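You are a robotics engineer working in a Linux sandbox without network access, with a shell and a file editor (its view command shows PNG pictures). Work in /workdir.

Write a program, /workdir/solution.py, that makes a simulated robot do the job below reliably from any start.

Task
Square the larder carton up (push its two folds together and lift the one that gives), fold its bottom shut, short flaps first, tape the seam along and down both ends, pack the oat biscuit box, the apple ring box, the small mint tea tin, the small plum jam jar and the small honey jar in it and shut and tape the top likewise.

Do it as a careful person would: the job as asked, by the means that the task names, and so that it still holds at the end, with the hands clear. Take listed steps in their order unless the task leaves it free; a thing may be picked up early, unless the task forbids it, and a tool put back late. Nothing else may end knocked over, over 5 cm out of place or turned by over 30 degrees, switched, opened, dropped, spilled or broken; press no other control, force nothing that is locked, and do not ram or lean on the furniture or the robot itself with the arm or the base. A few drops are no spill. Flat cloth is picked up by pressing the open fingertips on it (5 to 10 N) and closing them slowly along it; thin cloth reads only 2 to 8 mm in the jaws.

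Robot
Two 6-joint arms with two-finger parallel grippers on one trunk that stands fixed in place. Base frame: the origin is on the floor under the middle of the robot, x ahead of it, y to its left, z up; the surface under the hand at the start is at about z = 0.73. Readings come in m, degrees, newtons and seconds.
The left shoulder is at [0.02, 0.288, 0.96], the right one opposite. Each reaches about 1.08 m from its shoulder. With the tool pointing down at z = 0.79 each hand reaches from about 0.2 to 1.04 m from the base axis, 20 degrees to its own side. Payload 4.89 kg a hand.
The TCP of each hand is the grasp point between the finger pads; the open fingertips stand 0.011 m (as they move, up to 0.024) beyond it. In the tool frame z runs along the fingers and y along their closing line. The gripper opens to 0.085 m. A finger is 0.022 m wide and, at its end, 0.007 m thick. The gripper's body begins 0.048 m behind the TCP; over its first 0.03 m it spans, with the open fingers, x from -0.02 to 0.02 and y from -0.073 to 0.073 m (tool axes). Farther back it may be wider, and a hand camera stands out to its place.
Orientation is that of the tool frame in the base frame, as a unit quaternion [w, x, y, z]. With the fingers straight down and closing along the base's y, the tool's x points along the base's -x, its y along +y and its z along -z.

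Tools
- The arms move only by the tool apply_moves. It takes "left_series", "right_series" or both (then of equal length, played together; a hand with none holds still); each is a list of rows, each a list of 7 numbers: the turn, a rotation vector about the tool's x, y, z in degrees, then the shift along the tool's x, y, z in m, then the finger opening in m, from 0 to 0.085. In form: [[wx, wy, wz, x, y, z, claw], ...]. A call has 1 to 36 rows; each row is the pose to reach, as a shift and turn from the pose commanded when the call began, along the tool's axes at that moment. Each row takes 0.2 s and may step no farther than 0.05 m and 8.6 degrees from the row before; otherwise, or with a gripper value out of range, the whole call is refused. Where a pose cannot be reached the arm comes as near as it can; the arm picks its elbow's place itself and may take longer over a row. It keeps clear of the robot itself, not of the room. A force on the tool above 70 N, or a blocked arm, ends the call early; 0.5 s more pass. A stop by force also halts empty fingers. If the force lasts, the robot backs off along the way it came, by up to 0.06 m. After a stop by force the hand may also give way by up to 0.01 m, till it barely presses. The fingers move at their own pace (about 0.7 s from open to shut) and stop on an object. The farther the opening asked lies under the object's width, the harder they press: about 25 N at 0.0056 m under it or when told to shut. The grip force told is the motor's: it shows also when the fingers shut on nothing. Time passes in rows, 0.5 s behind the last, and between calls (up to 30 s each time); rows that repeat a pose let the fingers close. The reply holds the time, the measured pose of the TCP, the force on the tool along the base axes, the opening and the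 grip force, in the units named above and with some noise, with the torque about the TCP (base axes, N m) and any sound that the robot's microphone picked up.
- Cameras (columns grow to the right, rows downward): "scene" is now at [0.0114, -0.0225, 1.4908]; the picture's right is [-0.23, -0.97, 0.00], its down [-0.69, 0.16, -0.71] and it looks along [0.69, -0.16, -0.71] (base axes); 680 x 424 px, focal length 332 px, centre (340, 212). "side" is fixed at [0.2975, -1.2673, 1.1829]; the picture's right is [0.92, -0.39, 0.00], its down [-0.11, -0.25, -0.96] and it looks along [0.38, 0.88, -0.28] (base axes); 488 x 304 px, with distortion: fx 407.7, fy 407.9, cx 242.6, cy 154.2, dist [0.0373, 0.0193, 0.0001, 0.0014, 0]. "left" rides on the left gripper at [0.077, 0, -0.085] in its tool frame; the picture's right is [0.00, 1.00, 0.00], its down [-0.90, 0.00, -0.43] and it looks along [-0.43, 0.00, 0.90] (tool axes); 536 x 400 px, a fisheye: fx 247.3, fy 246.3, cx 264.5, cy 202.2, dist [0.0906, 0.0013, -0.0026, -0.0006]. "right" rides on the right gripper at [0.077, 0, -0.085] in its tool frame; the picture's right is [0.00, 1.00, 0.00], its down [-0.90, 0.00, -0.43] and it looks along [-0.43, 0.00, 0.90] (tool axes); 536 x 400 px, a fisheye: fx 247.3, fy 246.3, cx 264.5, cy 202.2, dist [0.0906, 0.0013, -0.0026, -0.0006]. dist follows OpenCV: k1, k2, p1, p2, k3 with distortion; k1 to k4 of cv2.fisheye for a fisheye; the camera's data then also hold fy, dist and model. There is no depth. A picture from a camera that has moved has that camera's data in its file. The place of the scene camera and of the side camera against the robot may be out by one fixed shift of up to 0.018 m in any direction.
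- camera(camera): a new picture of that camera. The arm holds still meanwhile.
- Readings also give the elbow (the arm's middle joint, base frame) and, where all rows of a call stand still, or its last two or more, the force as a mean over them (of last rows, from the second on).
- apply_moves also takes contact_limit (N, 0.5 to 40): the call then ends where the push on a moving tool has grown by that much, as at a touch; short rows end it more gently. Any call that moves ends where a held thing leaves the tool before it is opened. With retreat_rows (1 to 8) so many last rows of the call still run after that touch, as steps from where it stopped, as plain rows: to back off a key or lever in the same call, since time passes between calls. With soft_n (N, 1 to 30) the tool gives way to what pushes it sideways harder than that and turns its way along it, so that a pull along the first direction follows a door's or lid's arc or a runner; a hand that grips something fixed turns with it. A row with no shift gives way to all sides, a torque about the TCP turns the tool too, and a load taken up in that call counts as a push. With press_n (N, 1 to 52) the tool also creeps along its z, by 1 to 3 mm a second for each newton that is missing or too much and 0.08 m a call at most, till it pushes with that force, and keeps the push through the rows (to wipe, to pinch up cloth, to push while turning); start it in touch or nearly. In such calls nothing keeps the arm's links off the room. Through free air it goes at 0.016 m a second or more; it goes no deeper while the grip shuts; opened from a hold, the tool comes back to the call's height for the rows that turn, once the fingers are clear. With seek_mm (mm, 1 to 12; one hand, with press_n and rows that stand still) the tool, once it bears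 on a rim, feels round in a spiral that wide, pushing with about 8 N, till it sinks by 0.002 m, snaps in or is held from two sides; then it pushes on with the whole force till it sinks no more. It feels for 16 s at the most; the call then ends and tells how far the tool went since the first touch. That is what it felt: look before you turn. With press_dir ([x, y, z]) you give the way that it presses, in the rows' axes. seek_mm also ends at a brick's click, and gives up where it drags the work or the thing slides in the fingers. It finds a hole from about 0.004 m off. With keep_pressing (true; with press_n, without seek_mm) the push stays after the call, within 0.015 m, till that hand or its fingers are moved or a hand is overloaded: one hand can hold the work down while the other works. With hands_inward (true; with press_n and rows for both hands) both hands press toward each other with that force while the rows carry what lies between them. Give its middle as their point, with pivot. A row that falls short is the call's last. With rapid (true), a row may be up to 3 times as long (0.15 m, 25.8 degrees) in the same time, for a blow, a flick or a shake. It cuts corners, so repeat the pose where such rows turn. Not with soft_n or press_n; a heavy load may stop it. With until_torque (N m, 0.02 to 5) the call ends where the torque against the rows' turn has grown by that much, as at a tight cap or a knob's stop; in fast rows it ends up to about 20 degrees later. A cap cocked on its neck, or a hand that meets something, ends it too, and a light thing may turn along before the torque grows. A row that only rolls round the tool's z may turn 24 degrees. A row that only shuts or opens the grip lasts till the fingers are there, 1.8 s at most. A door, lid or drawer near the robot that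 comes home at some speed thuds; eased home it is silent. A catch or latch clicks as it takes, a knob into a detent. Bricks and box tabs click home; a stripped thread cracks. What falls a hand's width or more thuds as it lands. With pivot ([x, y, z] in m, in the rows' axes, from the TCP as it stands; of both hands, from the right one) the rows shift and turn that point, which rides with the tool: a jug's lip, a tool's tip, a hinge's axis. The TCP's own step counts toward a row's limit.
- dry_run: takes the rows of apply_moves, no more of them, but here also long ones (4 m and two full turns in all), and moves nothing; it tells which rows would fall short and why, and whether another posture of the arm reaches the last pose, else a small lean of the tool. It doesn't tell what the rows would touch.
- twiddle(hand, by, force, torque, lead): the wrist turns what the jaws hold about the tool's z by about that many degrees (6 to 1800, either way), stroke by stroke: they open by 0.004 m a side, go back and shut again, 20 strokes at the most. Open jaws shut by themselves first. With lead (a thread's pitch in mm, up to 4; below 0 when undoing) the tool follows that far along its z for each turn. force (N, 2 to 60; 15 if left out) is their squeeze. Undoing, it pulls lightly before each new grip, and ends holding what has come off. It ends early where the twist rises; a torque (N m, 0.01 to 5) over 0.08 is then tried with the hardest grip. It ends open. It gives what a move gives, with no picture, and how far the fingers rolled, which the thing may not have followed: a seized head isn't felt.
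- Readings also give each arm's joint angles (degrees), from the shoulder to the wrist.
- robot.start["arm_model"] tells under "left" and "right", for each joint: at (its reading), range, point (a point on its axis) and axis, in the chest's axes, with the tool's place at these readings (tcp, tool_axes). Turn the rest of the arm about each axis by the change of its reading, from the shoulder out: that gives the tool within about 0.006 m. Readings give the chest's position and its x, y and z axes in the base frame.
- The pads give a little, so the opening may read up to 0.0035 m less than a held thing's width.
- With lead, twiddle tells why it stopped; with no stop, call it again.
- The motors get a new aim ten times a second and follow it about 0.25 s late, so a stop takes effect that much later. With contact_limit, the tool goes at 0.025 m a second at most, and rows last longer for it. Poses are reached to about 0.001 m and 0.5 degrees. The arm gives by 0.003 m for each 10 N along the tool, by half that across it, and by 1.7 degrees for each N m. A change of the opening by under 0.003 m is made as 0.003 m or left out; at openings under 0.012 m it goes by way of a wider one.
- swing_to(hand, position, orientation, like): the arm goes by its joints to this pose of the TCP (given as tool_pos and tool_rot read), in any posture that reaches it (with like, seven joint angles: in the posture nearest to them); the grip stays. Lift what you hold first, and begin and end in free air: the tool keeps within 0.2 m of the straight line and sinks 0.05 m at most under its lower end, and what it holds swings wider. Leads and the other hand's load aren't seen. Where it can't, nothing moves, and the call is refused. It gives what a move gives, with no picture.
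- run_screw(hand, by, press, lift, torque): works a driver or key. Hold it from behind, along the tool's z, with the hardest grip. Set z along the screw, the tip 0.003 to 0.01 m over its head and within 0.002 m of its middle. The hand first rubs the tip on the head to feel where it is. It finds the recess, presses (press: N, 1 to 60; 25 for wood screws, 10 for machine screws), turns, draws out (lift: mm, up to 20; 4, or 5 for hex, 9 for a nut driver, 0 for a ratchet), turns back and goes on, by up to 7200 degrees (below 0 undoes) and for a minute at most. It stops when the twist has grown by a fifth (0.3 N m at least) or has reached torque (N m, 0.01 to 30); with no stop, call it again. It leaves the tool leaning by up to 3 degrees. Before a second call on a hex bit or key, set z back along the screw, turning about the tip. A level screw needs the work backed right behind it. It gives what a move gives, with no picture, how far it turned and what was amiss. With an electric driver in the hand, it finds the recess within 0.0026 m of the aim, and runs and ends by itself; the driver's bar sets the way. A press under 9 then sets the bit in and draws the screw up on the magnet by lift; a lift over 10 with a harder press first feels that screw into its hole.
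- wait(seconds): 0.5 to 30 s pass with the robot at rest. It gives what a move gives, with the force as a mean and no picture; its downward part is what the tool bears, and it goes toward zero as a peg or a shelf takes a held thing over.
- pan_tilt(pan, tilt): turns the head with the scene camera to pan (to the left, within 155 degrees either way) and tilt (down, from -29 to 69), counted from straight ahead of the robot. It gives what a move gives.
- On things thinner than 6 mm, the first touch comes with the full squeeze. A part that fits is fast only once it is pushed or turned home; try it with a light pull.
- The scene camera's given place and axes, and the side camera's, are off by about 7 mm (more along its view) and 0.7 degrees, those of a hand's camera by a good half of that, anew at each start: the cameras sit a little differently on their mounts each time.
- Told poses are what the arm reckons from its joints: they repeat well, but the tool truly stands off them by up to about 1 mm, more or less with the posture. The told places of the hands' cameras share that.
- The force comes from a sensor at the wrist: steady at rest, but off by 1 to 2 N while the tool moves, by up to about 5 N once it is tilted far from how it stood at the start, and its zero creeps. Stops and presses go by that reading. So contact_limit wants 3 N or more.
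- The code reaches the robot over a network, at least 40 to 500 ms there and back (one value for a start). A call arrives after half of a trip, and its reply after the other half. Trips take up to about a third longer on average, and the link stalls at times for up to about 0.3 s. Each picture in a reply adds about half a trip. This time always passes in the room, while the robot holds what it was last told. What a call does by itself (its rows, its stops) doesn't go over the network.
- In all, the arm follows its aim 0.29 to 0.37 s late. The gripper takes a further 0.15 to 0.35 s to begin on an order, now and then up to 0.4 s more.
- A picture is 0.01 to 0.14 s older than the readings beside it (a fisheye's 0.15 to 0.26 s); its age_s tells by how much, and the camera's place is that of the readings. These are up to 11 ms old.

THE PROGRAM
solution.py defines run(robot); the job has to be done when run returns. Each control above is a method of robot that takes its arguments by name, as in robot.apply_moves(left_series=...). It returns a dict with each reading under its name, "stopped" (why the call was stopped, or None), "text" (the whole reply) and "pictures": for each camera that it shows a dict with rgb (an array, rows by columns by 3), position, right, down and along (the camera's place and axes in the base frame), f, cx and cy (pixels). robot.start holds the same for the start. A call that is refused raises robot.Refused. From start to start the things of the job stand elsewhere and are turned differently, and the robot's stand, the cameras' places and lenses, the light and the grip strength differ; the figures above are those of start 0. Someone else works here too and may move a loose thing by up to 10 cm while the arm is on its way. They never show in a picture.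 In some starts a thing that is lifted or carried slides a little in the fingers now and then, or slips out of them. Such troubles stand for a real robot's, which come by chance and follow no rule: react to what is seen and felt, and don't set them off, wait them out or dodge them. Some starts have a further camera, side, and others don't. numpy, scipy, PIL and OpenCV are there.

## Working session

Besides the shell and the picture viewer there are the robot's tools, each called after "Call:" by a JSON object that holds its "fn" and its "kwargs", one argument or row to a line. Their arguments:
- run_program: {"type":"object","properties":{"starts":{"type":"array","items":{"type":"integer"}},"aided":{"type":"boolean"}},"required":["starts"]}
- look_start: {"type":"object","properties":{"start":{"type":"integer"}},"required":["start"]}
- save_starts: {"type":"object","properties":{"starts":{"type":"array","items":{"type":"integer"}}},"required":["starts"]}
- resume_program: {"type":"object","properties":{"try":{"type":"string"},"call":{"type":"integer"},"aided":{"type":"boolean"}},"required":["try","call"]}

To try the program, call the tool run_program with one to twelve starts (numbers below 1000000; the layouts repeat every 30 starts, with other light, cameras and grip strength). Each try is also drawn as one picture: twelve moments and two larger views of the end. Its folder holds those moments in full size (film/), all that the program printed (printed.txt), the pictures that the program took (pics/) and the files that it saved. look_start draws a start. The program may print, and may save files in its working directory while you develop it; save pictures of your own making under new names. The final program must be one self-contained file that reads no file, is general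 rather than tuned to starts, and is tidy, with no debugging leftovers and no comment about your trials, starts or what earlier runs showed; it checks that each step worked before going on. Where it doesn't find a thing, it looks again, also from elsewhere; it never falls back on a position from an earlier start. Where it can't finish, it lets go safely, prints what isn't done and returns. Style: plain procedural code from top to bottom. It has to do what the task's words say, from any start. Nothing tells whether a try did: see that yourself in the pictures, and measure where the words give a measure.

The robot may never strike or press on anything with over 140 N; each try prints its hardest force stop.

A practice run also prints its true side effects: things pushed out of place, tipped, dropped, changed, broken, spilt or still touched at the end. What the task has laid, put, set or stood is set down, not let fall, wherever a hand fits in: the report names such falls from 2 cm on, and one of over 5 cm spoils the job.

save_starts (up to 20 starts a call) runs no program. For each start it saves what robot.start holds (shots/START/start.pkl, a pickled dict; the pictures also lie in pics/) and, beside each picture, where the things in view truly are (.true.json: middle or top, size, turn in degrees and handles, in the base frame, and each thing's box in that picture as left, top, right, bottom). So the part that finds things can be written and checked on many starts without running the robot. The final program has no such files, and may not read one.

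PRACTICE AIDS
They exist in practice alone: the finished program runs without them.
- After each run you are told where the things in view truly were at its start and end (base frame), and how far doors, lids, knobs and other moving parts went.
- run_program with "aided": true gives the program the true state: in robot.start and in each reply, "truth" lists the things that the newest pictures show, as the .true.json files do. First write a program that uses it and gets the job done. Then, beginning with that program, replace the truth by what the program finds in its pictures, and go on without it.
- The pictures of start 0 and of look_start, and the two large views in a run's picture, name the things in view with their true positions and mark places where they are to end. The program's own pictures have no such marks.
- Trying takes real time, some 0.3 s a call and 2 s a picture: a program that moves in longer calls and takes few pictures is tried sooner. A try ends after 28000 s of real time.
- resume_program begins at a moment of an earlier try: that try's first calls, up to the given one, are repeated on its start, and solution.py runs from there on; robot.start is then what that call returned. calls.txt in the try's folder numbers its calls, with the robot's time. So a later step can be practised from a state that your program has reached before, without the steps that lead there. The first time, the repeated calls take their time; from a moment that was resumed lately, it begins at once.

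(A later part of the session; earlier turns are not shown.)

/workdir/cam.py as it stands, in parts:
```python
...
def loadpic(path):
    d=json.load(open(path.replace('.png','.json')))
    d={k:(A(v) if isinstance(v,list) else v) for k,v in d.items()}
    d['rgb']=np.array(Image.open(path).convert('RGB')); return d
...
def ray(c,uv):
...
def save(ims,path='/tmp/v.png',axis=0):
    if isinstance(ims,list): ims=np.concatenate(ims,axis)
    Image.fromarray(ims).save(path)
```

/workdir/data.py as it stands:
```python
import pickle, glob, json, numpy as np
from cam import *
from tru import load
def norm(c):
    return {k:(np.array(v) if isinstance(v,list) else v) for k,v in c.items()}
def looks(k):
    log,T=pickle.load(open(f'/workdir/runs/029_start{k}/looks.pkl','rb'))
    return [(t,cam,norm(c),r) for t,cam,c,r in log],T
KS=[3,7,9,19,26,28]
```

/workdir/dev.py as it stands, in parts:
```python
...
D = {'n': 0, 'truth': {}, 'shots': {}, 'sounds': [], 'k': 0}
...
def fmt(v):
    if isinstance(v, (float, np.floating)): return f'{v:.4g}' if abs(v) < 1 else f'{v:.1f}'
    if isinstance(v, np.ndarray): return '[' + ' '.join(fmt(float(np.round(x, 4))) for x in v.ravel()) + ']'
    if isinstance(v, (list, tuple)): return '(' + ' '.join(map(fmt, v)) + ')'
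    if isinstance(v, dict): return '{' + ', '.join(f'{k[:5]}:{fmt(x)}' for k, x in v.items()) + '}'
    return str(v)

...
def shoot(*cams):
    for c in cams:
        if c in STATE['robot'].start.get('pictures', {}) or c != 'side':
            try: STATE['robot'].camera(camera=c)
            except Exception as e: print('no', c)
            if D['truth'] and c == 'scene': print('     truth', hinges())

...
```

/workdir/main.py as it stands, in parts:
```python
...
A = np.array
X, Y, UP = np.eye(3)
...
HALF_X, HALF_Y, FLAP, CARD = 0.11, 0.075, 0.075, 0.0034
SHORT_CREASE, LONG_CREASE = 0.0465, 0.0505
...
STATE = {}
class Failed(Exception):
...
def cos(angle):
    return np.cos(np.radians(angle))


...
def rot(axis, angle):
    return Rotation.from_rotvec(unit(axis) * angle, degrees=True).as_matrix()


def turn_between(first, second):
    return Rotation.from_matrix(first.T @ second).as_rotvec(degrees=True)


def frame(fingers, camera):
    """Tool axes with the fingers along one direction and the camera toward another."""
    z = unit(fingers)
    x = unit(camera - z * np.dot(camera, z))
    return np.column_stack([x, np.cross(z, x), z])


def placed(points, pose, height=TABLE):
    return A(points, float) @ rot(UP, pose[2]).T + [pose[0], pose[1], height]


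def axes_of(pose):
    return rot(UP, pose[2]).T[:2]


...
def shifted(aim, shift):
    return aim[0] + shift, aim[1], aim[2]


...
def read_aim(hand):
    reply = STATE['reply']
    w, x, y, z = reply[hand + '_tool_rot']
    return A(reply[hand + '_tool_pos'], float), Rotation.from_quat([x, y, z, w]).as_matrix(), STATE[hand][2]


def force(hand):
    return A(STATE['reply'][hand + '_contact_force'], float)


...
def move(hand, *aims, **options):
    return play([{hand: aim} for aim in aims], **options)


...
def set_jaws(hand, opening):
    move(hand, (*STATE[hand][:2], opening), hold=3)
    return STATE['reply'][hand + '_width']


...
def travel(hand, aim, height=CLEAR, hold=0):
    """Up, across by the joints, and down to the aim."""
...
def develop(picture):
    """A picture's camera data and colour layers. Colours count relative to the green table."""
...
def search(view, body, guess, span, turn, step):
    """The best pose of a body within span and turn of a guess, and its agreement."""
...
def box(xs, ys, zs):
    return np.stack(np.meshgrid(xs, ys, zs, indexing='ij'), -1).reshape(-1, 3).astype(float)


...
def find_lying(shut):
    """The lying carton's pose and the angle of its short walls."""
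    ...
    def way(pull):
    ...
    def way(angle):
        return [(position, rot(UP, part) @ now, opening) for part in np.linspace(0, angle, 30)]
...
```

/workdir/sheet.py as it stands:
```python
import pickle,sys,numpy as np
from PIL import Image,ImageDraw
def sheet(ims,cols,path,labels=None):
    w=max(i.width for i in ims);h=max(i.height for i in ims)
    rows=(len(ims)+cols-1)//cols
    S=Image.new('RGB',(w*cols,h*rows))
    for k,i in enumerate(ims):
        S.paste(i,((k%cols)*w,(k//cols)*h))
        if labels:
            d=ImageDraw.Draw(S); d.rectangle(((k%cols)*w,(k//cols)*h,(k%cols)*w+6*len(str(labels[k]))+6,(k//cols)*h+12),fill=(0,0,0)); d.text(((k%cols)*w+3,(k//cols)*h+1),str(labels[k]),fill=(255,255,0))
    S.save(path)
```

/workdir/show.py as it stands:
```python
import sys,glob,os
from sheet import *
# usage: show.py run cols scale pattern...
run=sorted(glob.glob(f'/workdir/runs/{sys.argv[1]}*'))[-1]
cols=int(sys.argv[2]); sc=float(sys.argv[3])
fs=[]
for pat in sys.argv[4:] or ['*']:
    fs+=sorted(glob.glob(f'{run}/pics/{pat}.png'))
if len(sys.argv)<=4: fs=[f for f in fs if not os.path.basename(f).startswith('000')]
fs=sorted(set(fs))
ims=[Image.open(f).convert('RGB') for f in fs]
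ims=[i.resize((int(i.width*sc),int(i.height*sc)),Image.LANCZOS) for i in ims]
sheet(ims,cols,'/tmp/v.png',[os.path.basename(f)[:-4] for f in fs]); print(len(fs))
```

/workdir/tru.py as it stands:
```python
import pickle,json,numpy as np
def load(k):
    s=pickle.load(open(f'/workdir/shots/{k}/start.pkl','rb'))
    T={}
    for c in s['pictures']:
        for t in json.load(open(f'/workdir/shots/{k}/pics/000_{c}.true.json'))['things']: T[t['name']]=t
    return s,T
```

Call:
{"fn": "run_program", "kwargs": {
  "starts": [0],
  "aided": true
}}

```text
start 0: the program ran to its end; ended at 144 s after 60 calls; force stops 0; side effects: none; picture: runs/031_start0/film.png
truly, at the start (base frame, m): larder carton middle [0.722, -0.264, 0.732], turned -80.0 degrees; oat biscuit box middle [0.826, 0.016, 0.761], turned -95.0 degrees; larder carton inside top [0.678, -0.272, 0.808], turned -80.0 degrees; apple ring box middle [0.918, 0.03, 0.765], turned -95.0 degrees; small mint tea tin middle [0.835, 0.12, 0.774], turned -95.0 degrees; small plum jam jar middle [0.744, 0.114, 0.771], turned -95.0 degrees; small honey jar middle [0.736, 0.018, 0.771], turned -95.0 degrees; larder carton back bottom flap middle [0.661, -0.427, 0.741], turned to 0.0 degrees (shut 90.0, open 0.0); larder carton back wall middle [0.748, -0.411, 0.741], turned to 178.0 degrees (shut 90.0, open 0.0); larder carton right bottom flap middle [0.671, -0.461, 0.734], turned to -0.0 degrees (shut 90.0, open 0.0); larder carton front bottom flap middle [0.635, -0.279, 0.732], turned to 0.0 degrees (shut 90.0, open 0.0); larder carton left bottom flap middle [0.632, -0.244, 0.738], turned to 0.0 degrees (shut 90.0, open 0.0); larder carton right wall middle [0.755, -0.446, 0.734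], turned to 2.0 degrees (shut 90.0, open 0.0); larder carton left wall middle [0.716, -0.229, 0.738], turned to 2.0 degrees (shut 90.0, open 0.0); larder carton back top flap middle [0.836, -0.396, 0.741], turned to 0.0 degrees (shut 90.0, open 0.0); larder carton right top flap middle [0.838, -0.431, 0.734], turned to -0.0 degrees (shut 90.0, open 0.0)
truly, at the end (base frame, m): larder carton middle [0.203, -0.343, 0.15], turned -139.0 degrees; oat biscuit box middle [0.826, 0.016, 0.761], turned -95.0 degrees; larder carton inside top [0.23, -0.377, 0.072], turned -139.0 degrees; apple ring box middle [0.918, 0.03, 0.765], turned -95.0 degrees; small mint tea tin middle [0.835, 0.12, 0.774], turned -95.0 degrees; small plum jam jar middle [0.744, 0.114, 0.771], turned -95.0 degrees; small honey jar middle [0.736, 0.018, 0.771], turned -95.0 degrees
truly, parts that move: larder carton back bottom flap turns from 90 (shut) to 0 (open) degrees: 0 at the start, -0.4 to 0 on the way, -0.4 at the end; larder carton back wall turns from 90 (shut) to 0 (open) degrees: 178 at the start, 45 to 178 on the way, 95 at the end; larder carton right bottom flap turns from 90 (shut) to 0 (open) degrees: -0 at the start, -0 to -0 on the way, -0 at the end; larder carton front bottom flap turns from 90 (shut) to 0 (open) degrees: 0 at the start, 0 to 0 on the way, 0 at the end; larder carton left bottom flap turns from 90 (shut) to 0 (open) degrees: 0 at the start, 0 to 0 on the way, 0 at the end; larder carton right wall turns from 90 (shut) to 0 (open) degrees: 2 at the start, 2 to 135 on the way, 85 at the end; larder carton left wall turns from 90 (shut) to 0 (open) degrees: 2 at the start, 2 to 135 on the way, 85 at the end; larder carton back top flap turns from 90 (shut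) to 0 (open) degrees: 0 at the start, 0 to 0 on the way, 0 at the end
 0.024 25.9 [-5.8 27.3 5.1] 
     truth bbf=0 bw=177 fbf=0 lbf=0 ltf=0 lw=3 rbf=-0 rtf=-0 rw=3 [0.724, -0.261, 0.732] -80.0 0
  #28 76s square: 2 0.03854 42.9 [-9.3 41.9 7.4] 
     truth bbf=0 bw=176 fbf=0 lbf=0 ltf=0 lw=4 rbf=-0 rtf=-0 rw=4 [0.724, -0.261, 0.732] -80.0 0
  #30 78s square: 14 0.03861 41.0 [-8.7 42.3 7.6] 
     truth bbf=0 bw=165 fbf=0 lbf=0 ltf=0 lw=15 rbf=-0 rtf=-0 rw=15 [0.724, -0.261, 0.732] -80.0 0
  #32 81s square: 26 0.01678 15.0 [-2.3 18.6 3.7] 
     truth bbf=0 bw=154 fbf=0 lbf=0 ltf=0 lw=26 rbf=-0 rtf=-0 rw=26 [0.726, -0.273, 0.732] -80.0 0
  #34 85s square: 48 0.01481 18.4 [-3.0 19.6 3.5] 
     truth bbf=0 bw=133 fbf=0 lbf=0 ltf=0 lw=47 rbf=-0 rtf=-0 rw=47 [0.729, -0.296, 0.732] -80.0 0
  #36 88s square: 70 0.01261 20.0 [-2.9 15.1 -2.1] 
     truth bbf=0 bw=110 fbf=0 lbf=0 ltf=0 lw=70 rbf=-0 rtf=-0 rw=70 [0.734, -0.323, 0.732] -80.0 0
  #40 100s square: 92 0.01058 17.7 [-0.1 -0.4 0.4] 
     truth bbf=0 btf=0 bw=87 fbf=0 ftf=0 lw=93 rbf=-0 rtf=-0 rw=93 [0.736, -0.331, 0.732] -80.0 0
  #42 103s square: 104 0.007711 13.0 [0 -0.4 0.2] 
     truth bbf=0 btf=0 bw=75 fbf=0 ftf=0 lw=105 rbf=-0 rtf=-0 rw=105 [0.736, -0.331, 0.732] -80.0 0
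== stand (call 47, 118s, cpu 7)
  #49 124s carton: [0.7339 -0.3282 -80.2] 0.7593 
     truth bbf=0 btf=0 bw=95 lbf=0 ltf=0 lw=85 rbf=-0 rtf=-0 rw=85 [0.734, -0.322, 0.732] -81.0 0
  #49 124s lying: [0.734 -0.3271 -80.9 87.4] 
  #53 139s pinch: 0.0036 [-3.4 0.5 1.5] 
     truth bbf=-0 btf=0 bw=95 fbf=0 lbf=0 lw=85 rbf=-0 rtf=-0 rw=85 [0.77, -0.315, 0.743] -81.0 6
  #56 STOP stopped in row 11 (right hand): the held thing left the tool; the commanded pose is now the measured one
FAILED at #56 Traceback (most recent call last):
  File "/workdir/dev.py", line 95, in attempt
    step()
    ~~~~^^
  File "/workdir/main.py", line 1088, in <lambda>
    ('stand', lambda: stand_up('bottom')),
                      ~~~~~~~~^^^^^^^^^^
  File "/workdir/main.py", line 622, in stand_up
    move('right', *way, hanging(1, final, goal, 0.04), hanging(1, final, goal, 0.01), step=0.02, hold=1)
    ~~~~^^^^^^^^^^^^^^^^^^^^^^^^^^^^^^^^^^^^^^^^^^^^^^^^^^^^^^^^^^^^^^^^^^^^^^^^^^^^^^^^^^^^^^^^^^^^^^^^
  File "/workdir/main.py", line 202, in move
    return play([{hand: aim} for aim in aims], **options)
  File "/workdir/main.py", line 195, in play
    raise Failed(stop)
main.Failed: stopped in row 11 (right hand): the held thing left the tool; the commanded pose is now the measured one

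     truth  [0.205, -0.33, 0.15] -134.0 179
```

```bash
cd /workdir; head -20 runs/031_start0/printed.txt | cut -c1-250; ls runs/031_start0 runs/031_start0/pics | tr '\n' ' '; python show.py 031 2 1 '054*' '055*' '057*' '058*'
```

```text
== survey (call 0, 0s, cpu 1)
  #10 28s calibration: [0.7227 -0.2643 -80.5] [3.4 4.7 -5.0] [0.4417 -0.2326 0.5536] (0.9825 0.8624 0.8778) (0.8154 0.7447 0.6308) 
  #13 35s survey: [0.7504 -0.7238 10.7] [0.74 -0.24 -45.0] [0.8185 0.0774 0] 
== square (call 13, 35s, cpu 7)
  #15 45s carton: [0.7223 -0.2642 -80.4] 0.9383 
     truth bbf=0 btf=0 bw=178 fbf=0 ftf=0 lbf=0 lw=2 rbf=-0 rw=2 [0.722, -0.264, 0.732] -80.0 0
  #26 73s square: 2 0.024 25.9 [-5.8 27.3 5.1] 
     truth bbf=0 bw=177 fbf=0 lbf=0 ltf=0 lw=3 rbf=-0 rtf=-0 rw=3 [0.724, -0.261, 0.732] -80.0 0
  #28 76s square: 2 0.03854 42.9 [-9.3 41.9 7.4] 
     truth bbf=0 bw=176 fbf=0 lbf=0 ltf=0 lw=4 rbf=-0 rtf=-0 rw=4 [0.724, -0.261, 0.732] -80.0 0
  #30 78s square: 14 0.03861 41.0 [-8.7 42.3 7.6] 
     truth bbf=0 bw=165 fbf=0 lbf=0 ltf=0 lw=15 rbf=-0 rtf=-0 rw=15 [0.724, -0.261, 0.732] -80.0 0
  #32 81s square: 26 0.01678 15.0 [-2.3 18.6 3.7] 
     truth bbf=0 bw=154 fbf=0 lbf=0 ltf=0 lw=26 rbf=-0 rtf=-0 rw=26 [0.726, -0.273, 0.732] -80.0 0
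  #34 85s square: 48 0.01481 18.4 [-3.0 19.6 3.5] 
     truth bbf=0 bw=133 fbf=0 lbf=0 ltf=0 lw=47 rbf=-0 rtf=-0 rw=47 [0.729, -0.296, 0.732] -80.0 0
  #36 88s square: 70 0.01261 20.0 [-2.9 15.1 -2.1] 
     truth bbf=0 bw=110 fbf=0 lbf=0 ltf=0 lw=70 rbf=-0 rtf=-0 rw=70 [0.734, -0.323, 0.732] -80.0 0
  #40 100s square: 92 0.01058 17.7 [-0.1 -0.4 0.4] 
     truth bbf=0 btf=0 bw=87 fbf=0 ftf=0 lw=93 rbf=-0 rtf=-0 rw=93 [0.736, -0.331, 0.732] -80.0 0
runs/031_start0: calls.txt film film.png o_015_carton.png o_049_carton.png pics printed.txt solution.py state_0.pkl state_13.pkl state_47.pkl  runs/031_start0/pics: 000_left.json 000_left.png 000_right.json 000_right.png 000_scene.json 000_scene.png 000_side.json 000_side.png 004_scene.json 004_scene.png 007_right.json 007_right.png 010_right.json 010_right.png 014_right.json 014_right.png 017_scene.json 017_scene.png 018_scene.json 018_scene.png 021_right.json 021_right.png 037_scene.json 037_scene.png 039_scene.json 039_scene.png 041_scene.json 041_scene.png 043_scene.json 043_scene.png 045_scene.json 045_scene.png 047_scene.json 047_scene.png 053_scene.json 053_scene.png 055_scene.json 055_scene.png 063_right.json 063_right.png 069_scene.json 069_scene.png 070_side.json 070_side.png 072_scene.json 072_scene.png 073_side.json 073_side.png 074_left.json 074_left.png 075_right.json 075_right.png 1
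```

View /tmp/v.png

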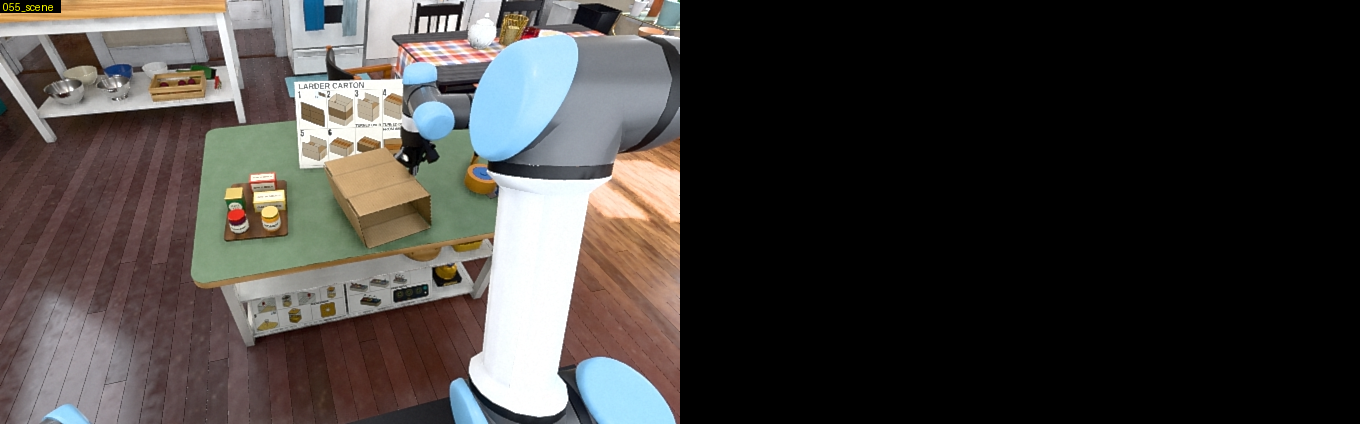

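```bash
cd /workdir && python show.py 031 2 1 '063*' '069*' '070*' '072*' '074*' '075*'; sed -n 45,62p runs/031_start0/calls.txt; cat exp_stand.py | sed -n 1,45p
```

```text
6
45 111.0 s apply_moves
46 116.7 s apply_moves
47 117.9 s apply_moves
48 123.9 s apply_moves
49 124.1 s camera
50 132.5 s apply_moves
51 134.5 s apply_moves
52 136.9 s apply_moves
53 139.3 s apply_moves
54 139.4 s camera
55 139.7 s camera
56 142.8 s apply_moves
57 142.9 s camera
58 143.1 s camera
59 143.3 s camera
60 143.5 s camera
import sys, os
sys.path.insert(0, '/workdir')
from lib import *

def force(h): return A(S['r'][h + '_contact_force'])
def run(robot):
    init(robot)
    C = rot(UP, -90); ex, ey = C[:, 0], C[:, 1]
    P = A([0.645, -0.194, 0.885]); R0 = frame(ey, ex)
    R1 = rot(ex, -20) @ R0
    go('right', S['right'][0] + 0.2 * UP); go('left', S['left'][0] + 0.15 * UP)
    jmove('right', P - 0.08 * ey + 0.12 * UP, R1, 0.05)
    go('right', P - 0.08 * ey, hold=1); hinges(); shot('right')
    play([{'right': (P, R1, 0.05)}], step=0.015, hold=1); rep('at'); hinges(); shot('right')
    go('right', w=0.0, hold=3); rep('pinch'); hinges()
    E = A([0.8665, -0.184, 0.73]); E1 = A([0.70 - 0.078, -0.184, 0.73])
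    def state(t, up):
        G = rot(ex, -90 * t)
        return {'right': (E + t * (E1 - E) + UP * up + G @ (P - E), rot(ex, -20 - 70 * t) @ R0, 0.0)}
    play([state(0, 0.05)], step=0.01, hold=2); rep('lift'); hinges()
    play([state(t, 0.05) for t in np.linspace(0, 1, 16)], step=0.02, hold=2); rep('turned'); hinges()
    play([state(1, 0.0)], step=0.005, hold=2); rep('down'); hinges()
    go('right', w=0.03, hold=3); go('right', S['right'][0] + UP * 0.09); T = hinges()
    if T['larder carton']['tilt'] < 60: return
    M1 = A([0.70, -0.189, 0]); w = 0.04
    def tool(inw, v, beta):
        c, s = cs(beta); return frame(c * inw + s * v, -s * inw + c * v)
    def flap(f, back=0, beta=60, r=0.05):
        out = {}
        for h, sgn in (('left', 1), ('right', -1)):
            inw = sgn * ex; R = tool(inw, -UP, beta); c, s = cs(f); n = -c * inw + s * UP
            tip = A([M1[0], M1[1], 0.902]) - 0.11 * inw + r * (s * inw + c * UP) + n * (0.0034 + 0.011 * abs(R[:, 0] @ n) + back)
            out[h] = (tip - tipz(w) * R[:, 2], R, w)
        return out
    for h in ('left', 'right'):
        p, R, _ = flap(0, 0.04)[h]
        print(ik(h, p + UP * 0.08, R).round()); jmove(h, p + UP * 0.08, R, w)
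    play([flap(0, 0.04), flap(0, 0.005)], step=0.02, hold=2); rep('at flaps'); f0 = 0
    for f, b in ((20, None), (45, 0), (90, 40), (110, 60), (125, 70)):
        play([flap(x) for x in np.linspace(f0, f, 8)], step=0.006, hold=2); rep(f); hinges(); f0 = f
        if b is not None:
            play([flap(x) for x in np.linspace(f0, b, 8)], step=0.01, hold=2); rep(b); hinges(); f0 = b
    play([{h: (S[h][0] + UP * 0.1, None, None) for h in ('left', 'right')}]); hinges()
```

View /tmp/v.png

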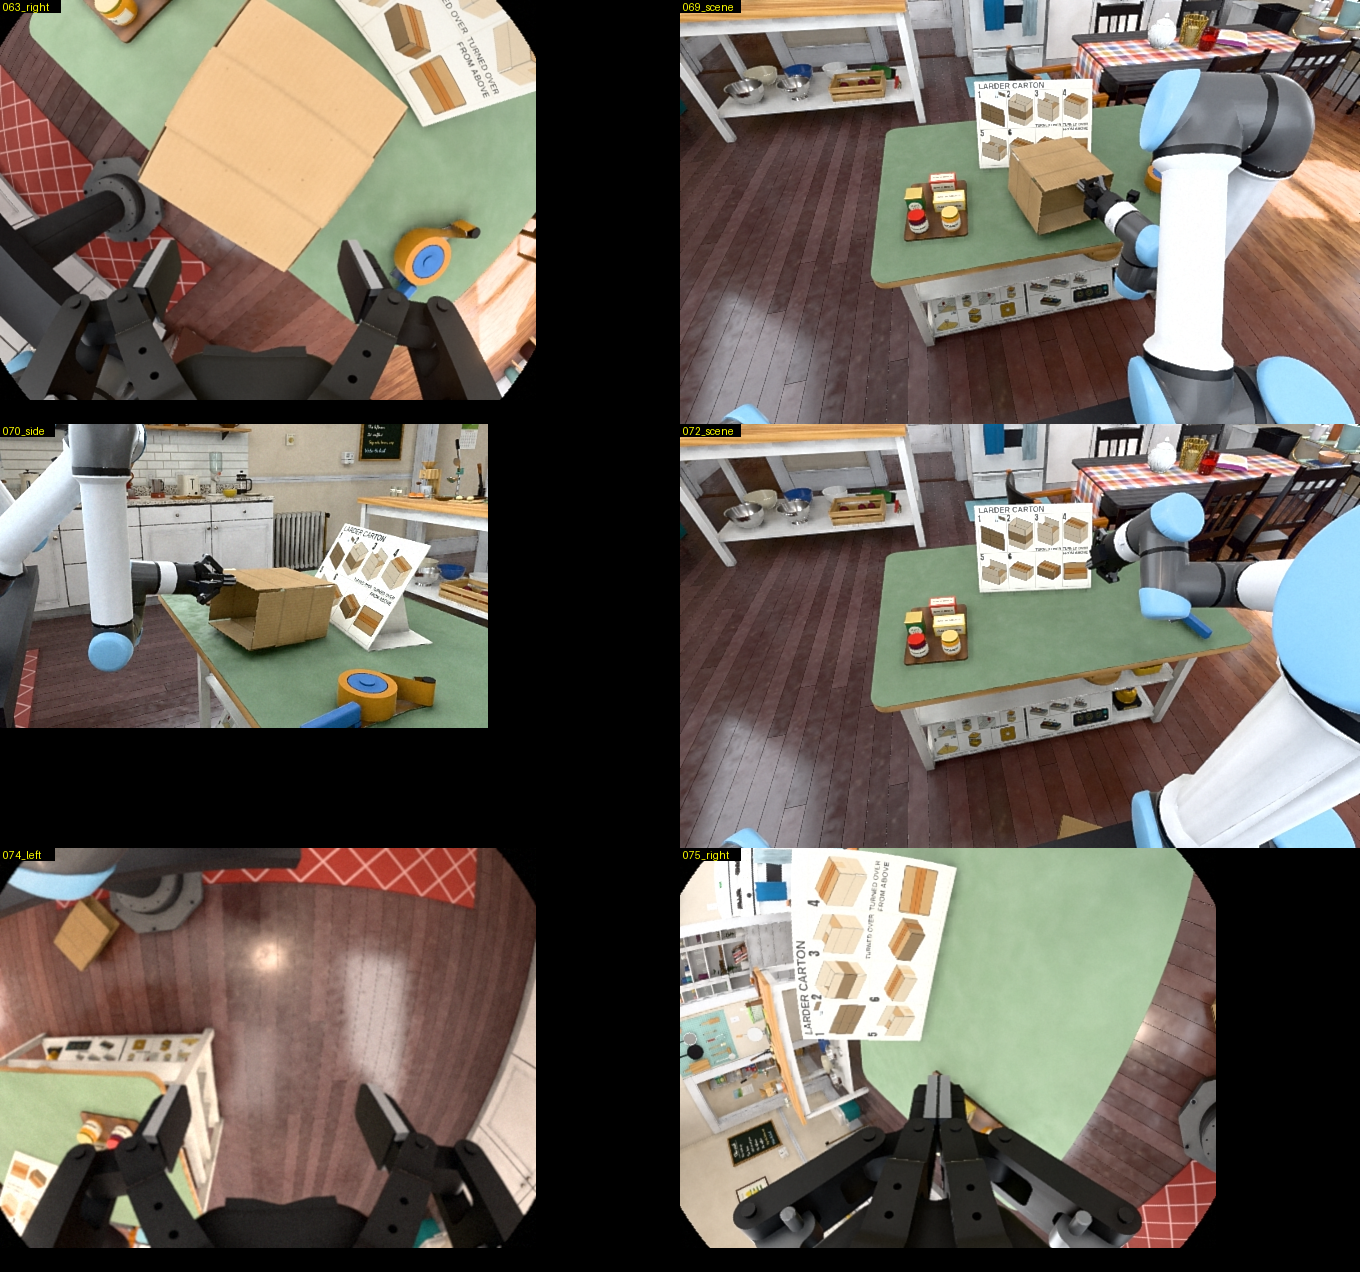

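```bash
cd /workdir && cat >> dev.py <<'EOF'

def where(tag, *hands):
    for h in hands or ('left', 'right'):
        p, R, _ = M.read_aim(h); r = STATE['reply']
        print(f"  #{D['n']} {tag} {h} p={fmt(p)} err={fmt((p - STATE[h][0]) * 1000)} rot={fmt(M.turn_between(STATE[h][1], R))} F={fmt(M.force(h))} w={r[h + '_width']} q={np.round(r[h + '_joint angles']).astype(int)}")

def trace(*cams):
    play = M.play
    def traced(way, **kw):
        out = play(way, **kw)
        where('', *way[0]); shoot(*cams)
        return out
    M.play = traced
EOF
cat > solution.py <<'EOF'
import sys
sys.path.insert(0, '/workdir')
import dev
from main import *

def run(robot):
    dev.start(robot, ('031', 47))
    pose, angle = find_lying(False)
    ex, ey = axes_of(pose)
    start = placed([2 * HALF_Y * cos(angle), 0.03 - LONG_CREASE - FLAP, 0.155], pose)
    axes = rot(UP, pose[2]) @ rot(X, -10) @ frame(Y, X)
    ready = start, axes, 0.05
    dev.trace('scene', 'side', 'right')
    travel('right', shifted(ready, 0.02 * UP - 0.09 * ey))
    move('right', shifted(ready, -0.06 * ey), step=0.015, hold=1)
    move('right', shifted(ready, -0.03 * ey), step=0.015, hold=1)
    move('right', ready, step=0.015, hold=1)
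    set_jaws('right', 0)
EOF
```

```text
(no output)
```

Call:
{"fn": "resume_program", "kwargs": {
  "try": "031_start0",
  "call": 47,
  "aided": true
}}

```text
start 0: the program ran to its end; ended at 143 s after 18 calls; force stops 0; side effects: none; picture: runs/032_start0/film.png
truly, at the start (base frame, m): larder carton middle [0.722, -0.264, 0.732], turned -80.0 degrees; oat biscuit box middle [0.826, 0.016, 0.761], turned -95.0 degrees; larder carton inside top [0.678, -0.272, 0.808], turned -80.0 degrees; apple ring box middle [0.918, 0.03, 0.765], turned -95.0 degrees; small mint tea tin middle [0.835, 0.12, 0.774], turned -95.0 degrees; small plum jam jar middle [0.744, 0.114, 0.771], turned -95.0 degrees; small honey jar middle [0.736, 0.018, 0.771], turned -95.0 degrees; larder carton back bottom flap middle [0.661, -0.427, 0.741], turned to 0.0 degrees (shut 90.0, open 0.0); larder carton back wall middle [0.748, -0.411, 0.741], turned to 178.0 degrees (shut 90.0, open 0.0); larder carton right bottom flap middle [0.671, -0.461, 0.734], turned to -0.0 degrees (shut 90.0, open 0.0); larder carton front bottom flap middle [0.635, -0.279, 0.732], turned to 0.0 degrees (shut 90.0, open 0.0); larder carton left bottom flap middle [0.632, -0.244, 0.738], turned to 0.0 degrees (shut 90.0, open 0.0); larder carton right wall middle [0.755, -0.446, 0.734], turned to 2.0 degrees (shut 90.0, open 0.0); larder carton left wall middle [0.716, -0.229, 0.738], turned to 2.0 degrees (shut 90.0, open 0.0); larder carton back top flap middle [0.836, -0.396, 0.741], turned to 0.0 degrees (shut 90.0, open 0.0); larder carton right top flap middle [0.838, -0.431, 0.734], turned to -0.0 degrees (shut 90.0, open 0.0)
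truly, at the end (base frame, m): larder carton middle [0.781, -0.311, 0.732], turned -81.0 degrees; oat biscuit box middle [0.826, 0.016, 0.761], turned -95.0 degrees; larder carton inside top [0.737, -0.318, 0.808], turned -81.0 degrees; apple ring box middle [0.918, 0.03, 0.765], turned -95.0 degrees; small mint tea tin middle [0.835, 0.12, 0.774], turned -95.0 degrees; small plum jam jar middle [0.744, 0.114, 0.771], turned -95.0 degrees; small honey jar middle [0.736, 0.018, 0.771], turned -95.0 degrees; larder carton back bottom flap middle [0.696, -0.341, 0.884], turned to 0.3 degrees (shut 90.0, open 0.0); larder carton back wall middle [0.784, -0.328, 0.884], turned to 96.7 degrees (shut 90.0, open 0.0); larder carton right bottom flap middle [0.715, -0.443, 0.808], turned to -0.0 degrees (shut 90.0, open 0.0); larder carton left bottom flap middle [0.682, -0.222, 0.808], turned to 0.0 degrees (shut 90.0, open 0.0); larder carton front bottom flap middle [0.693, -0.324, 0.732], turned to 0.0 degrees (shut 90.0, open 0.0); larder carton right wall middle [0.799, -0.43, 0.808], turned to 83.3 degrees (shut 90.0, open 0.0); larder carton left wall middle [0.766, -0.209, 0.808], turned to 83.3 degrees (shut 90.0, open 0.0); larder carton back top flap middle [0.872, -0.314, 0.884], turned to 0.0 degrees (shut 90.0, open 0.0); larder carton right top flap middle [0.883, -0.417, 0.808], turned to -0.0 degrees (shut 90.0, open 0.0)
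truly, parts that move: larder carton back bottom flap turns from 90 (shut) to 0 (open) degrees: 0 at the start, 0 to 0.4 on the way, 0.3 at the end; larder carton back wall turns from 90 (shut) to 0 (open) degrees: 178 at the start, 45 to 178 on the way, 96.7 at the end; larder carton right bottom flap turns from 90 (shut) to 0 (open) degrees: -0 at the start, -0 to -0 on the way, -0 at the end; larder carton front bottom flap turns from 90 (shut) to 0 (open) degrees: 0 at the start, 0 to 0 on the way, 0 at the end; larder carton left bottom flap turns from 90 (shut) to 0 (open) degrees: 0 at the start, 0 to 0 on the way, 0 at the end; larder carton right wall turns from 90 (shut) to 0 (open) degrees: 2 at the start, 2 to 135 on the way, 83.3 at the end; larder carton left wall turns from 90 (shut) to 0 (open) degrees: 2 at the start, 2 to 135 on the way, 83.3 at the end; larder carton back top flap turns from 90 (shut) to 0 (open) degrees: 0 at the start, 0 to 0 on the way, 0 at the end
  #49 124s carton: [0.7335 -0.3283 -80.3] 0.7995 
     truth bbf=0 btf=0 bw=95 lbf=0 ltf=0 lw=85 rbf=-0 rtf=-0 rw=85 [0.734, -0.322, 0.732] -81.0 0
  #49 124s lying: [0.734 -0.3277 -81.1 87.7] 
  #51  right p=[0.553 -0.3631 0.9336] err=[1.3 -0.6129 28.6] rot=[-0.1708 0.304 0.1854] F=[-3.7 1.1 1.8] w=0.0502 q=[-27  46   0 150 273  55 -97]
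     truth bbf=0 btf=0 bw=95 fbf=0 lbf=0 lw=85 rbf=-0 rtf=-0 rw=85 [0.734, -0.322, 0.732] -81.0 0
  #54  right p=[0.5823 -0.3587 0.9136] err=[0.965 -0.8527 28.6] rot=[-0.3506 0.2466 0.1365] F=[-4.0 0.4 2.2] w=0.0502 q=[-23  48   0 144 270  59 -96]
     truth bbf=0 btf=0 bw=95 fbf=0 lbf=0 lw=85 rbf=-0 rtf=-0 rw=85 [0.734, -0.322, 0.732] -81.0 0
  #57  right p=[0.612 -0.3543 0.9132] err=[1.0 -1.1 28.2] rot=[-0.3506 0.2466 0.1365] F=[-4.6 0.3 2.2] w=0.0502 q=[-20  47   0 139 265  62 -95]
     truth bbf=0 btf=0 bw=96 fbf=0 lbf=0 lw=84 rbf=-0 rtf=-0 rw=84 [0.751, -0.318, 0.732] -82.0 0
  #60  right p=[0.6414 -0.3493 0.9129] err=[0.7869 -0.7324 27.9] rot=[-0.3506 0.2466 0.1365] F=[-4.4 0.7 1.3] w=0.0502 q=[-17  47   0 134 260  65 -95]
     truth bbf=0 btf=0 bw=97 fbf=0 lbf=0 lw=83 rbf=-0 rtf=-0 rw=83 [0.779, -0.311, 0.732] -81.0 0
  #63  right p=[0.6414 -0.3493 0.9128] err=[0.7869 -0.7324 27.8] rot=[-0.3506 0.2466 0.1365] F=[-4.1 0.7 1.7] w=0.0 q=[-17  47   0 134 260  65 -95]
     truth bbf=0 btf=0 bw=97 fbf=0 lbf=0 lw=83 rbf=-0 rtf=-0 rw=83 [0.781, -0.311, 0.732] -81.0 0
```

```bash
cd /workdir && cat >> dev.py <<'EOF'

def dry(hand, *aims):
    p, R, _ = STATE[hand]
    rows = [[*M.turn_between(R, a[1]).tolist(), *(R.T @ (a[0] - p)).tolist(), float(a[2])] for a in aims]
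    r = STATE['robot'].dry_run(**{hand + '_series': rows})
    return r.get('text', r) if isinstance(r, dict) else r
EOF
cat > solution.py <<'EOF'
import sys
sys.path.insert(0, '/workdir')
import dev
from main import *

def run(robot):
    dev.start(robot, ('031', 47))
    pose = A([0.734, -0.3277, -81.1])
    ex, ey = axes_of(pose)
    start = placed([0, -0.06 - LONG_CREASE - FLAP, 0.155], pose)
    def ax(t): return rot(UP, pose[2]) @ rot(X, -t) @ frame(Y, X)
    travel('right', (start + 0.15 * UP, ax(10), 0.05))
    for t in (10, 15, 20, 25):
        print(t, dev.dry('right', (start, ax(t), 0.05))[:600])
    print(dev.dry('right', (start - 0.1 * UP, ax(10), 0.05))[:600])
    move('right', (start, ax(10), 0.05), hold=2); print(STATE['reply']['text'][:1500])
    for t in (15, 20):
        move('right', (start, ax(t), 0.05), hold=2); dev.where(t, 'right')
    move('right', (start - 0.04 * UP, ax(20), 0.05), hold=2); dev.where(t, 'right')
    print({k: v for k, v in STATE['reply'].items() if 'elbow' in k})
EOF
```

```text
(no output)
```

Call:
{"fn": "resume_program", "kwargs": {
  "try": "031_start0",
  "call": 47
}}

```text
start 0: the program ran to its end; ended at 131 s after 10 calls; force stops 0; side effects: none; picture: runs/033_start0/film.png
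truly, at the start (base frame, m): larder carton middle [0.722, -0.264, 0.732], turned -80.0 degrees; oat biscuit box middle [0.826, 0.016, 0.761], turned -95.0 degrees; larder carton inside top [0.678, -0.272, 0.808], turned -80.0 degrees; apple ring box middle [0.918, 0.03, 0.765], turned -95.0 degrees; small mint tea tin middle [0.835, 0.12, 0.774], turned -95.0 degrees; small plum jam jar middle [0.744, 0.114, 0.771], turned -95.0 degrees; small honey jar middle [0.736, 0.018, 0.771], turned -95.0 degrees; larder carton back bottom flap middle [0.661, -0.427, 0.741], turned to 0.0 degrees (shut 90.0, open 0.0); larder carton back wall middle [0.748, -0.411, 0.741], turned to 178.0 degrees (shut 90.0, open 0.0); larder carton right bottom flap middle [0.671, -0.461, 0.734], turned to -0.0 degrees (shut 90.0, open 0.0); larder carton front bottom flap middle [0.635, -0.279, 0.732], turned to 0.0 degrees (shut 90.0, open 0.0); larder carton left bottom flap middle [0.632, -0.244, 0.738], turned to 0.0 degrees (shut 90.0, open 0.0); larder carton right wall middle [0.755, -0.446, 0.734], turned to 2.0 degrees (shut 90.0, open 0.0); larder carton left wall middle [0.716, -0.229, 0.738], turned to 2.0 degrees (shut 90.0, open 0.0); larder carton back top flap middle [0.836, -0.396, 0.741], turned to 0.0 degrees (shut 90.0, open 0.0); larder carton right top flap middle [0.838, -0.431, 0.734], turned to -0.0 degrees (shut 90.0, open 0.0)
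truly, at the end (base frame, m): larder carton middle [0.734, -0.322, 0.732], turned -81.0 degrees; oat biscuit box middle [0.826, 0.016, 0.761], turned -95.0 degrees; larder carton inside top [0.69, -0.329, 0.808], turned -81.0 degrees; apple ring box middle [0.918, 0.03, 0.765], turned -95.0 degrees; small mint tea tin middle [0.835, 0.12, 0.774], turned -95.0 degrees; small plum jam jar middle [0.744, 0.114, 0.771], turned -95.0 degrees; small honey jar middle [0.736, 0.018, 0.771], turned -95.0 degrees; larder carton back bottom flap middle [0.648, -0.348, 0.885], turned to 0.0 degrees (shut 90.0, open 0.0); larder carton right bottom flap middle [0.669, -0.451, 0.808], turned to -0.0 degrees (shut 90.0, open 0.0); larder carton left bottom flap middle [0.634, -0.231, 0.809], turned to 0.0 degrees (shut 90.0, open 0.0); larder carton back wall middle [0.736, -0.334, 0.885], turned to 94.7 degrees (shut 90.0, open 0.0); larder carton front bottom flap middle [0.647, -0.336, 0.732], turned to 0.0 degrees (shut 90.0, open 0.0); larder carton right wall middle [0.753, -0.438, 0.808], turned to 85.3 degrees (shut 90.0, open 0.0); larder carton left wall middle [0.718, -0.217, 0.809], turned to 85.3 degrees (shut 90.0, open 0.0); larder carton back top flap middle [0.824, -0.32, 0.885], turned to 0.0 degrees (shut 90.0, open 0.0); larder carton right top flap middle [0.837, -0.425, 0.808], turned to -0.0 degrees (shut 90.0, open 0.0)
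truly, parts that move: larder carton back bottom flap turns from 90 (shut) to 0 (open) degrees: 0 at the start, 0 to 0 on the way, 0 at the end; larder carton back wall turns from 90 (shut) to 0 (open) degrees: 178 at the start, 94.7 to 178 on the way, 94.7 at the end; larder carton right bottom flap turns from 90 (shut) to 0 (open) degrees: -0 at the start, -0 to -0 on the way, -0 at the end; larder carton front bottom flap turns from 90 (shut) to 0 (open) degrees: 0 at the start, 0 to 0 on the way, 0 at the end; larder carton left bottom flap turns from 90 (shut) to 0 (open) degrees: 0 at the start, 0 to 0 on the way, 0 at the end; larder carton right wall turns from 90 (shut) to 0 (open) degrees: 2 at the start, 2 to 85.3 on the way, 85.3 at the end; larder carton left wall turns from 90 (shut) to 0 (open) degrees: 2 at the start, 2 to 85.3 on the way, 85.3 at the end; larder carton back top flap turns from 90 (shut) to 0 (open) degrees: 0 at the start, 0 to 0 on the way, 0 at the end
10 right hand would fall short: row 1 (row 1: joint 4 at its end (1 is at the shoulder); short by 0.049 m and 0.0 degrees; another posture of the arm reaches the last pose)
15 every row is in reach
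20 every row is in reach
25 every row is in reach
right hand would fall short: row 1 (row 1: joint 4 at its end (1 is at the shoulder); short by 0.149 m and 0.0 degrees; another posture of the arm reaches the last pose)
time_s: 126.9
left_tool_pos: [0.3593, 0.5038, 1.106]
left_tool_rot: [-0.001, 0.0, 1.0, 0.0]
left_contact_force: [-0.3, -0.3, 0.1]
left_wrist_torque: [0.04, -0.06, 0.0]
left_width: 0.0848
left_grip_force: 0.0
left_joint angles: [-41.1, -29.7, 0.0, 116.9, 87.2, 90.1, -41.1]
left_elbow: [-0.0941, 0.276, 1.329]
right_tool_pos: [0.5527, -0.3578, 0.9331]
right_tool_rot: [-0.487, 0.583, -0.5, 0.417]
right_contact_force: [-3.5, 0.6, 2.3]
right_wrist_torque: [-0.04, 0.3, -0.19]
right_width: 0.0505
right_grip_force: 0.0
right_joint angles: [-25.4, 45.7, 0.0, 149.8, 273.0, 56.5, -96.9]
right_elbow: [0.3383, -0.544, 1.257]
right hand out of reach, approached as far as the arm can: row 3 (row 3: joint 4 at its end (1 is at the shoulder); short by 0.012 m and 0.0 degrees)
right joints allow a turn about the tool's z of: [270.0, -70.0]
chest position: [-0.0, 0.0, 0.96]
chest axes: [[1.0, 0.0, 0.0], [0.0, 1.0, 0.0], [0.0, 0.0, 1.0]]
head pan, tilt: [-13.0, 44.9]
  #50 15 right p=[0.5519 -0.3574 0.9337] err=[1.2 -1.0 48.7] rot=[-0.3744 0.11 0.3477] F=[-3.1 0.7 1.7] w=0.0505 q=[ -25   40    0  152  263   58 -100]
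  #51 20 right p=[0.5517 -0.3573 0.9334] err=[0.9666 -0.9012 48.4] rot=[-0.5224 0.1971 0.0712] F=[-3.1 0.7 1.7] w=0.0505 q=[ -24   33    0  153  252   60 -103]
  #52 20 right p=[0.5514 -0.3573 0.8935] err=[0.6666 -0.9012 48.5] rot=[-0.3896 0.2073 0.0639] F=[-2.4 0.4 1.8] w=0.0505 q=[ -24   44    0  151  262   60 -103]
{'left_elbow': [-0.0941, 0.276, 1.329], 'right_elbow': [0.334, -0.5331, 1.2641]}
```

```bash
cd /workdir
python - <<'EOF'
from tru import load
names={}
for k in range(30):
    s,T=load(k)
    for n in T: names.setdefault(n,[]).append(k)
for n,v in names.items(): print(n,len(v))
s,T=load(0)
print(T['oat biscuit box'])
for j in s['arm_model']['right']['joints'] if 'joints' in s['arm_model']['right'] else [s['arm_model']['right']]: print(j)
EOF
```

```text
larder carton 29
oat biscuit box 30
larder carton inside 30
apple ring box 30
small mint tea tin 30
small plum jam jar 30
small honey jar 30
larder carton back bottom flap 30
larder carton back wall 26
larder carton right bottom flap 27
larder carton front bottom flap 30
larder carton left bottom flap 29
larder carton right wall 14
larder carton left wall 27
larder carton back top flap 22
larder carton right top flap 10
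larder goods board 16
larder carton left top flap 6
larder carton front top flap 9
blue tape gun 2
{'name': 'oat biscuit box', 'centre': [0.826, 0.016, 0.761], 'size': [0.095, 0.05, 0.042], 'yaw': -95.0, 'tilt': 0, 'foot_top_z': [0.74, 0.782], 'box': [228, 156, 249, 176]}
{'at': [-8.36, 11.04, 0.0, 86.43, 97.54, 90.12, -8.39], 'range': [[-170.0, 170.0], [-95.0, 112.0], [0.0, 0.0], [2.0, 164.0], [-66.0, 273.0], [-170.0, 170.0], [-175.0, 175.0]], 'point': [[0.06, -0.42, 0.0], [0.0801, -0.2835, 0.0], [0.0801, -0.2835, 0.0], [0.1415, -0.4249, 0.4171], [0.5261, -0.4814, 0.3662], [0.5445, -0.3558, 0.3662], [0.6436, -0.3705, 0.2663]], 'axis': [[0.0, 0.0, 1.0], [0.1454, 0.9894, 0.0], [0.0, 0.0, 0.0], [0.1454, 0.9894, 0.0], [-0.1454, -0.9894, 0.0], [-0.9894, 0.1454, -0.0012], [0.0008, -0.0023, -1.0]], 'slides': [False, False, False, False, False, False, False], 'tcp': [0.6437, -0.3709, 0.1242], 'tool_axes': [[-1.0, -0.0005, -0.0008], [-0.0005, 1.0, -0.0023], [0.0008, -0.0023, -1.0]]}
```

```bash
cd /workdir && python - <<'EOF'
from cam import *
from PIL import Image
a=loadpic('shots/0/pics/000_scene.png'); b=loadpic('shots/0/pics/000_side.png')
x=cv2.resize(a['rgb'][60:190,280:430],None,fx=4,fy=4,interpolation=cv2.INTER_CUBIC)
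y=cv2.resize(b['rgb'][100:230,300:450],None,fx=4,fy=4,interpolation=cv2.INTER_CUBIC)
save([x,y],axis=1)
EOF
```

```text
(no output)
```

View /tmp/v.png

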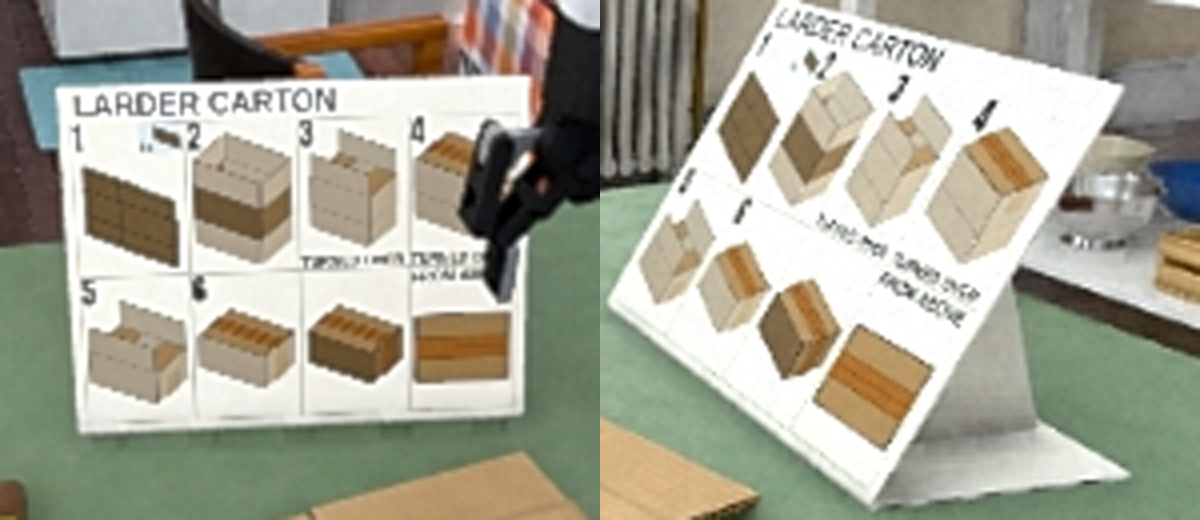

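```bash
cd /workdir && python - <<'EOF'
from cam import *
a=loadpic('shots/0/pics/000_scene.png'); b=loadpic('shots/0/pics/000_side.png')
pa=A([[57,87],[530,75],[80,432],[523,413]])/4+[280,60]-0.375
pb=A([[178,-2],[524,85],[8,303],[274,508]])/4+[300,100]-0.375
P=[]
for u,v in zip(pa,pb):
    d1,d2=ray(a,u),ray(b,v)
    t=np.linalg.lstsq(np.column_stack([d1,-d2]),b['position']-a['position'],rcond=None)[0]
    P.append((a['position']+t[0]*d1+b['position']+t[1]*d2)/2); print(P[-1].round(3))
P=A(P); print(np.linalg.norm(P[0]-P[1]),np.linalg.norm(P[2]-P[3]),np.linalg.norm(P[0]-P[2]),np.linalg.norm((P[0]-P[2])[:2]),np.linalg.norm((P[1]-P[3])[:2]))
EOF
cat > t_leaf.py <<'EOF'
import pickle
from main import *
from tru import load
from data import norm
C=pickle.load(open('coarse.pkl','rb'))
LEAF=[('white',np.vstack([box([-0.2,0.2],[0],[0.003]),box([-0.2,0.2],[0.17],[0.24])]))]
L={}
for k in range(30):
    s,T=load(k); v=develop(norm(s['pictures']['scene']))
    c=C[k][0]
    p,sc=search(v,LEAF,[*placed([0.07,0.25,0],c)[:2],-90 if k!=28 else -45],0.25,45,0.015)
    L[k]=p; print(k,p.round(3),round(float(sc),2), 'rel carton',((np.append(p[:2]-c[:2],0))@rot(UP,c[2]))[:2].round(2))
pickle.dump(L,open('leaf.pkl','wb'))
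EOF
python t_leaf.py
```

```text
[ 1.168 -0.123  0.985]
[ 1.11  -0.543  0.986]
[ 1.025 -0.1    0.719]
[ 0.965 -0.521  0.72 ]
0.423915255179458 0.42517214703196277 0.30246653717335314 0.14458212429250103 0.14670374200393327
0 [  1.023  -0.294 -99.899] 0.48 rel carton [0.09 0.29]
1 [  1.049  -0.097 -82.027] 0.64 rel carton [-0.16  0.21]
2 [  1.116  -0.174 -99.426] 0.42 rel carton [0.01 0.34]
3 [  1.13   -0.191 -87.371] 0.56 rel carton [-0.01  0.26]
4 [  0.932  -0.236 -86.964] 0.55 rel carton [0.04 0.29]
5 [  1.081  -0.276 -92.39 ] 0.45 rel carton [0.05 0.3 ]
6 [  1.002  -0.205 -88.444] 0.53 rel carton [0.05 0.26]
7 [   1.168   -0.336 -106.967] 0.53 rel carton [-0.02  0.31]
8 [  1.041  -0.181 -85.289] 0.52 rel carton [-0.06  0.21]
9 [  0.989  -0.128 -84.436] 0.61 rel carton [0.16 0.21]
10 [  1.034  -0.361 -88.338] 0.48 rel carton [0.21 0.15]
11 [  1.014  -0.198 -92.732] 0.5 rel carton [-0.08  0.22]
12 [  0.99   -0.381 -88.992] 0.44 rel carton [0.08 0.25]
13 [  1.11   -0.241 -89.483] 0.35 rel carton [0.01 0.33]
14 [  1.081  -0.31  -96.791] 0.66 rel carton [0.04 0.28]
15 [ 1.09800e+00 -9.20000e-02 -1.05063e+02] 0.49 rel carton [0.08 0.33]
16 [  1.003  -0.182 -90.108] 0.62 rel carton [0.06 0.25]
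17 [  1.095  -0.243 -90.239] 0.45 rel carton [0.08 0.25]
18 [  1.016  -0.275 -84.294] 0.48 rel carton [0.16 0.17]
19 [  1.019  -0.219 -87.159] 0.5 rel carton [0.13 0.28]
20 [   1.099   -0.288 -101.745] 0.48 rel carton [0.12 0.26]
21 [ 1.1150e+00 -6.7000e-02 -8.4084e+01] 0.43 rel carton [-0.11  0.25]
22 [   1.142   -0.207 -103.599] 0.49 rel carton [-0.01  0.32]
23 [ 1.05600e+00 -9.30000e-02 -1.02739e+02] 0.53 rel carton [0.05 0.27]
24 [  1.037  -0.375 -87.67 ] 0.5 rel carton [0.09 0.26]
25 [  0.935  -0.305 -89.58 ] 0.65 rel carton [0.11 0.23]
26 [   1.183   -0.351 -108.744] 0.49 rel carton [0.02 0.31]
27 [  1.043  -0.261 -89.519] 0.56 rel carton [0.1  0.26]
28 [ 9.2200e-01 -4.8000e-02 -4.8603e+01] 0.48 rel carton [0.13 0.21]
29 [   1.103   -0.155 -106.335] 0.65 rel carton [-0.11  0.23]
```

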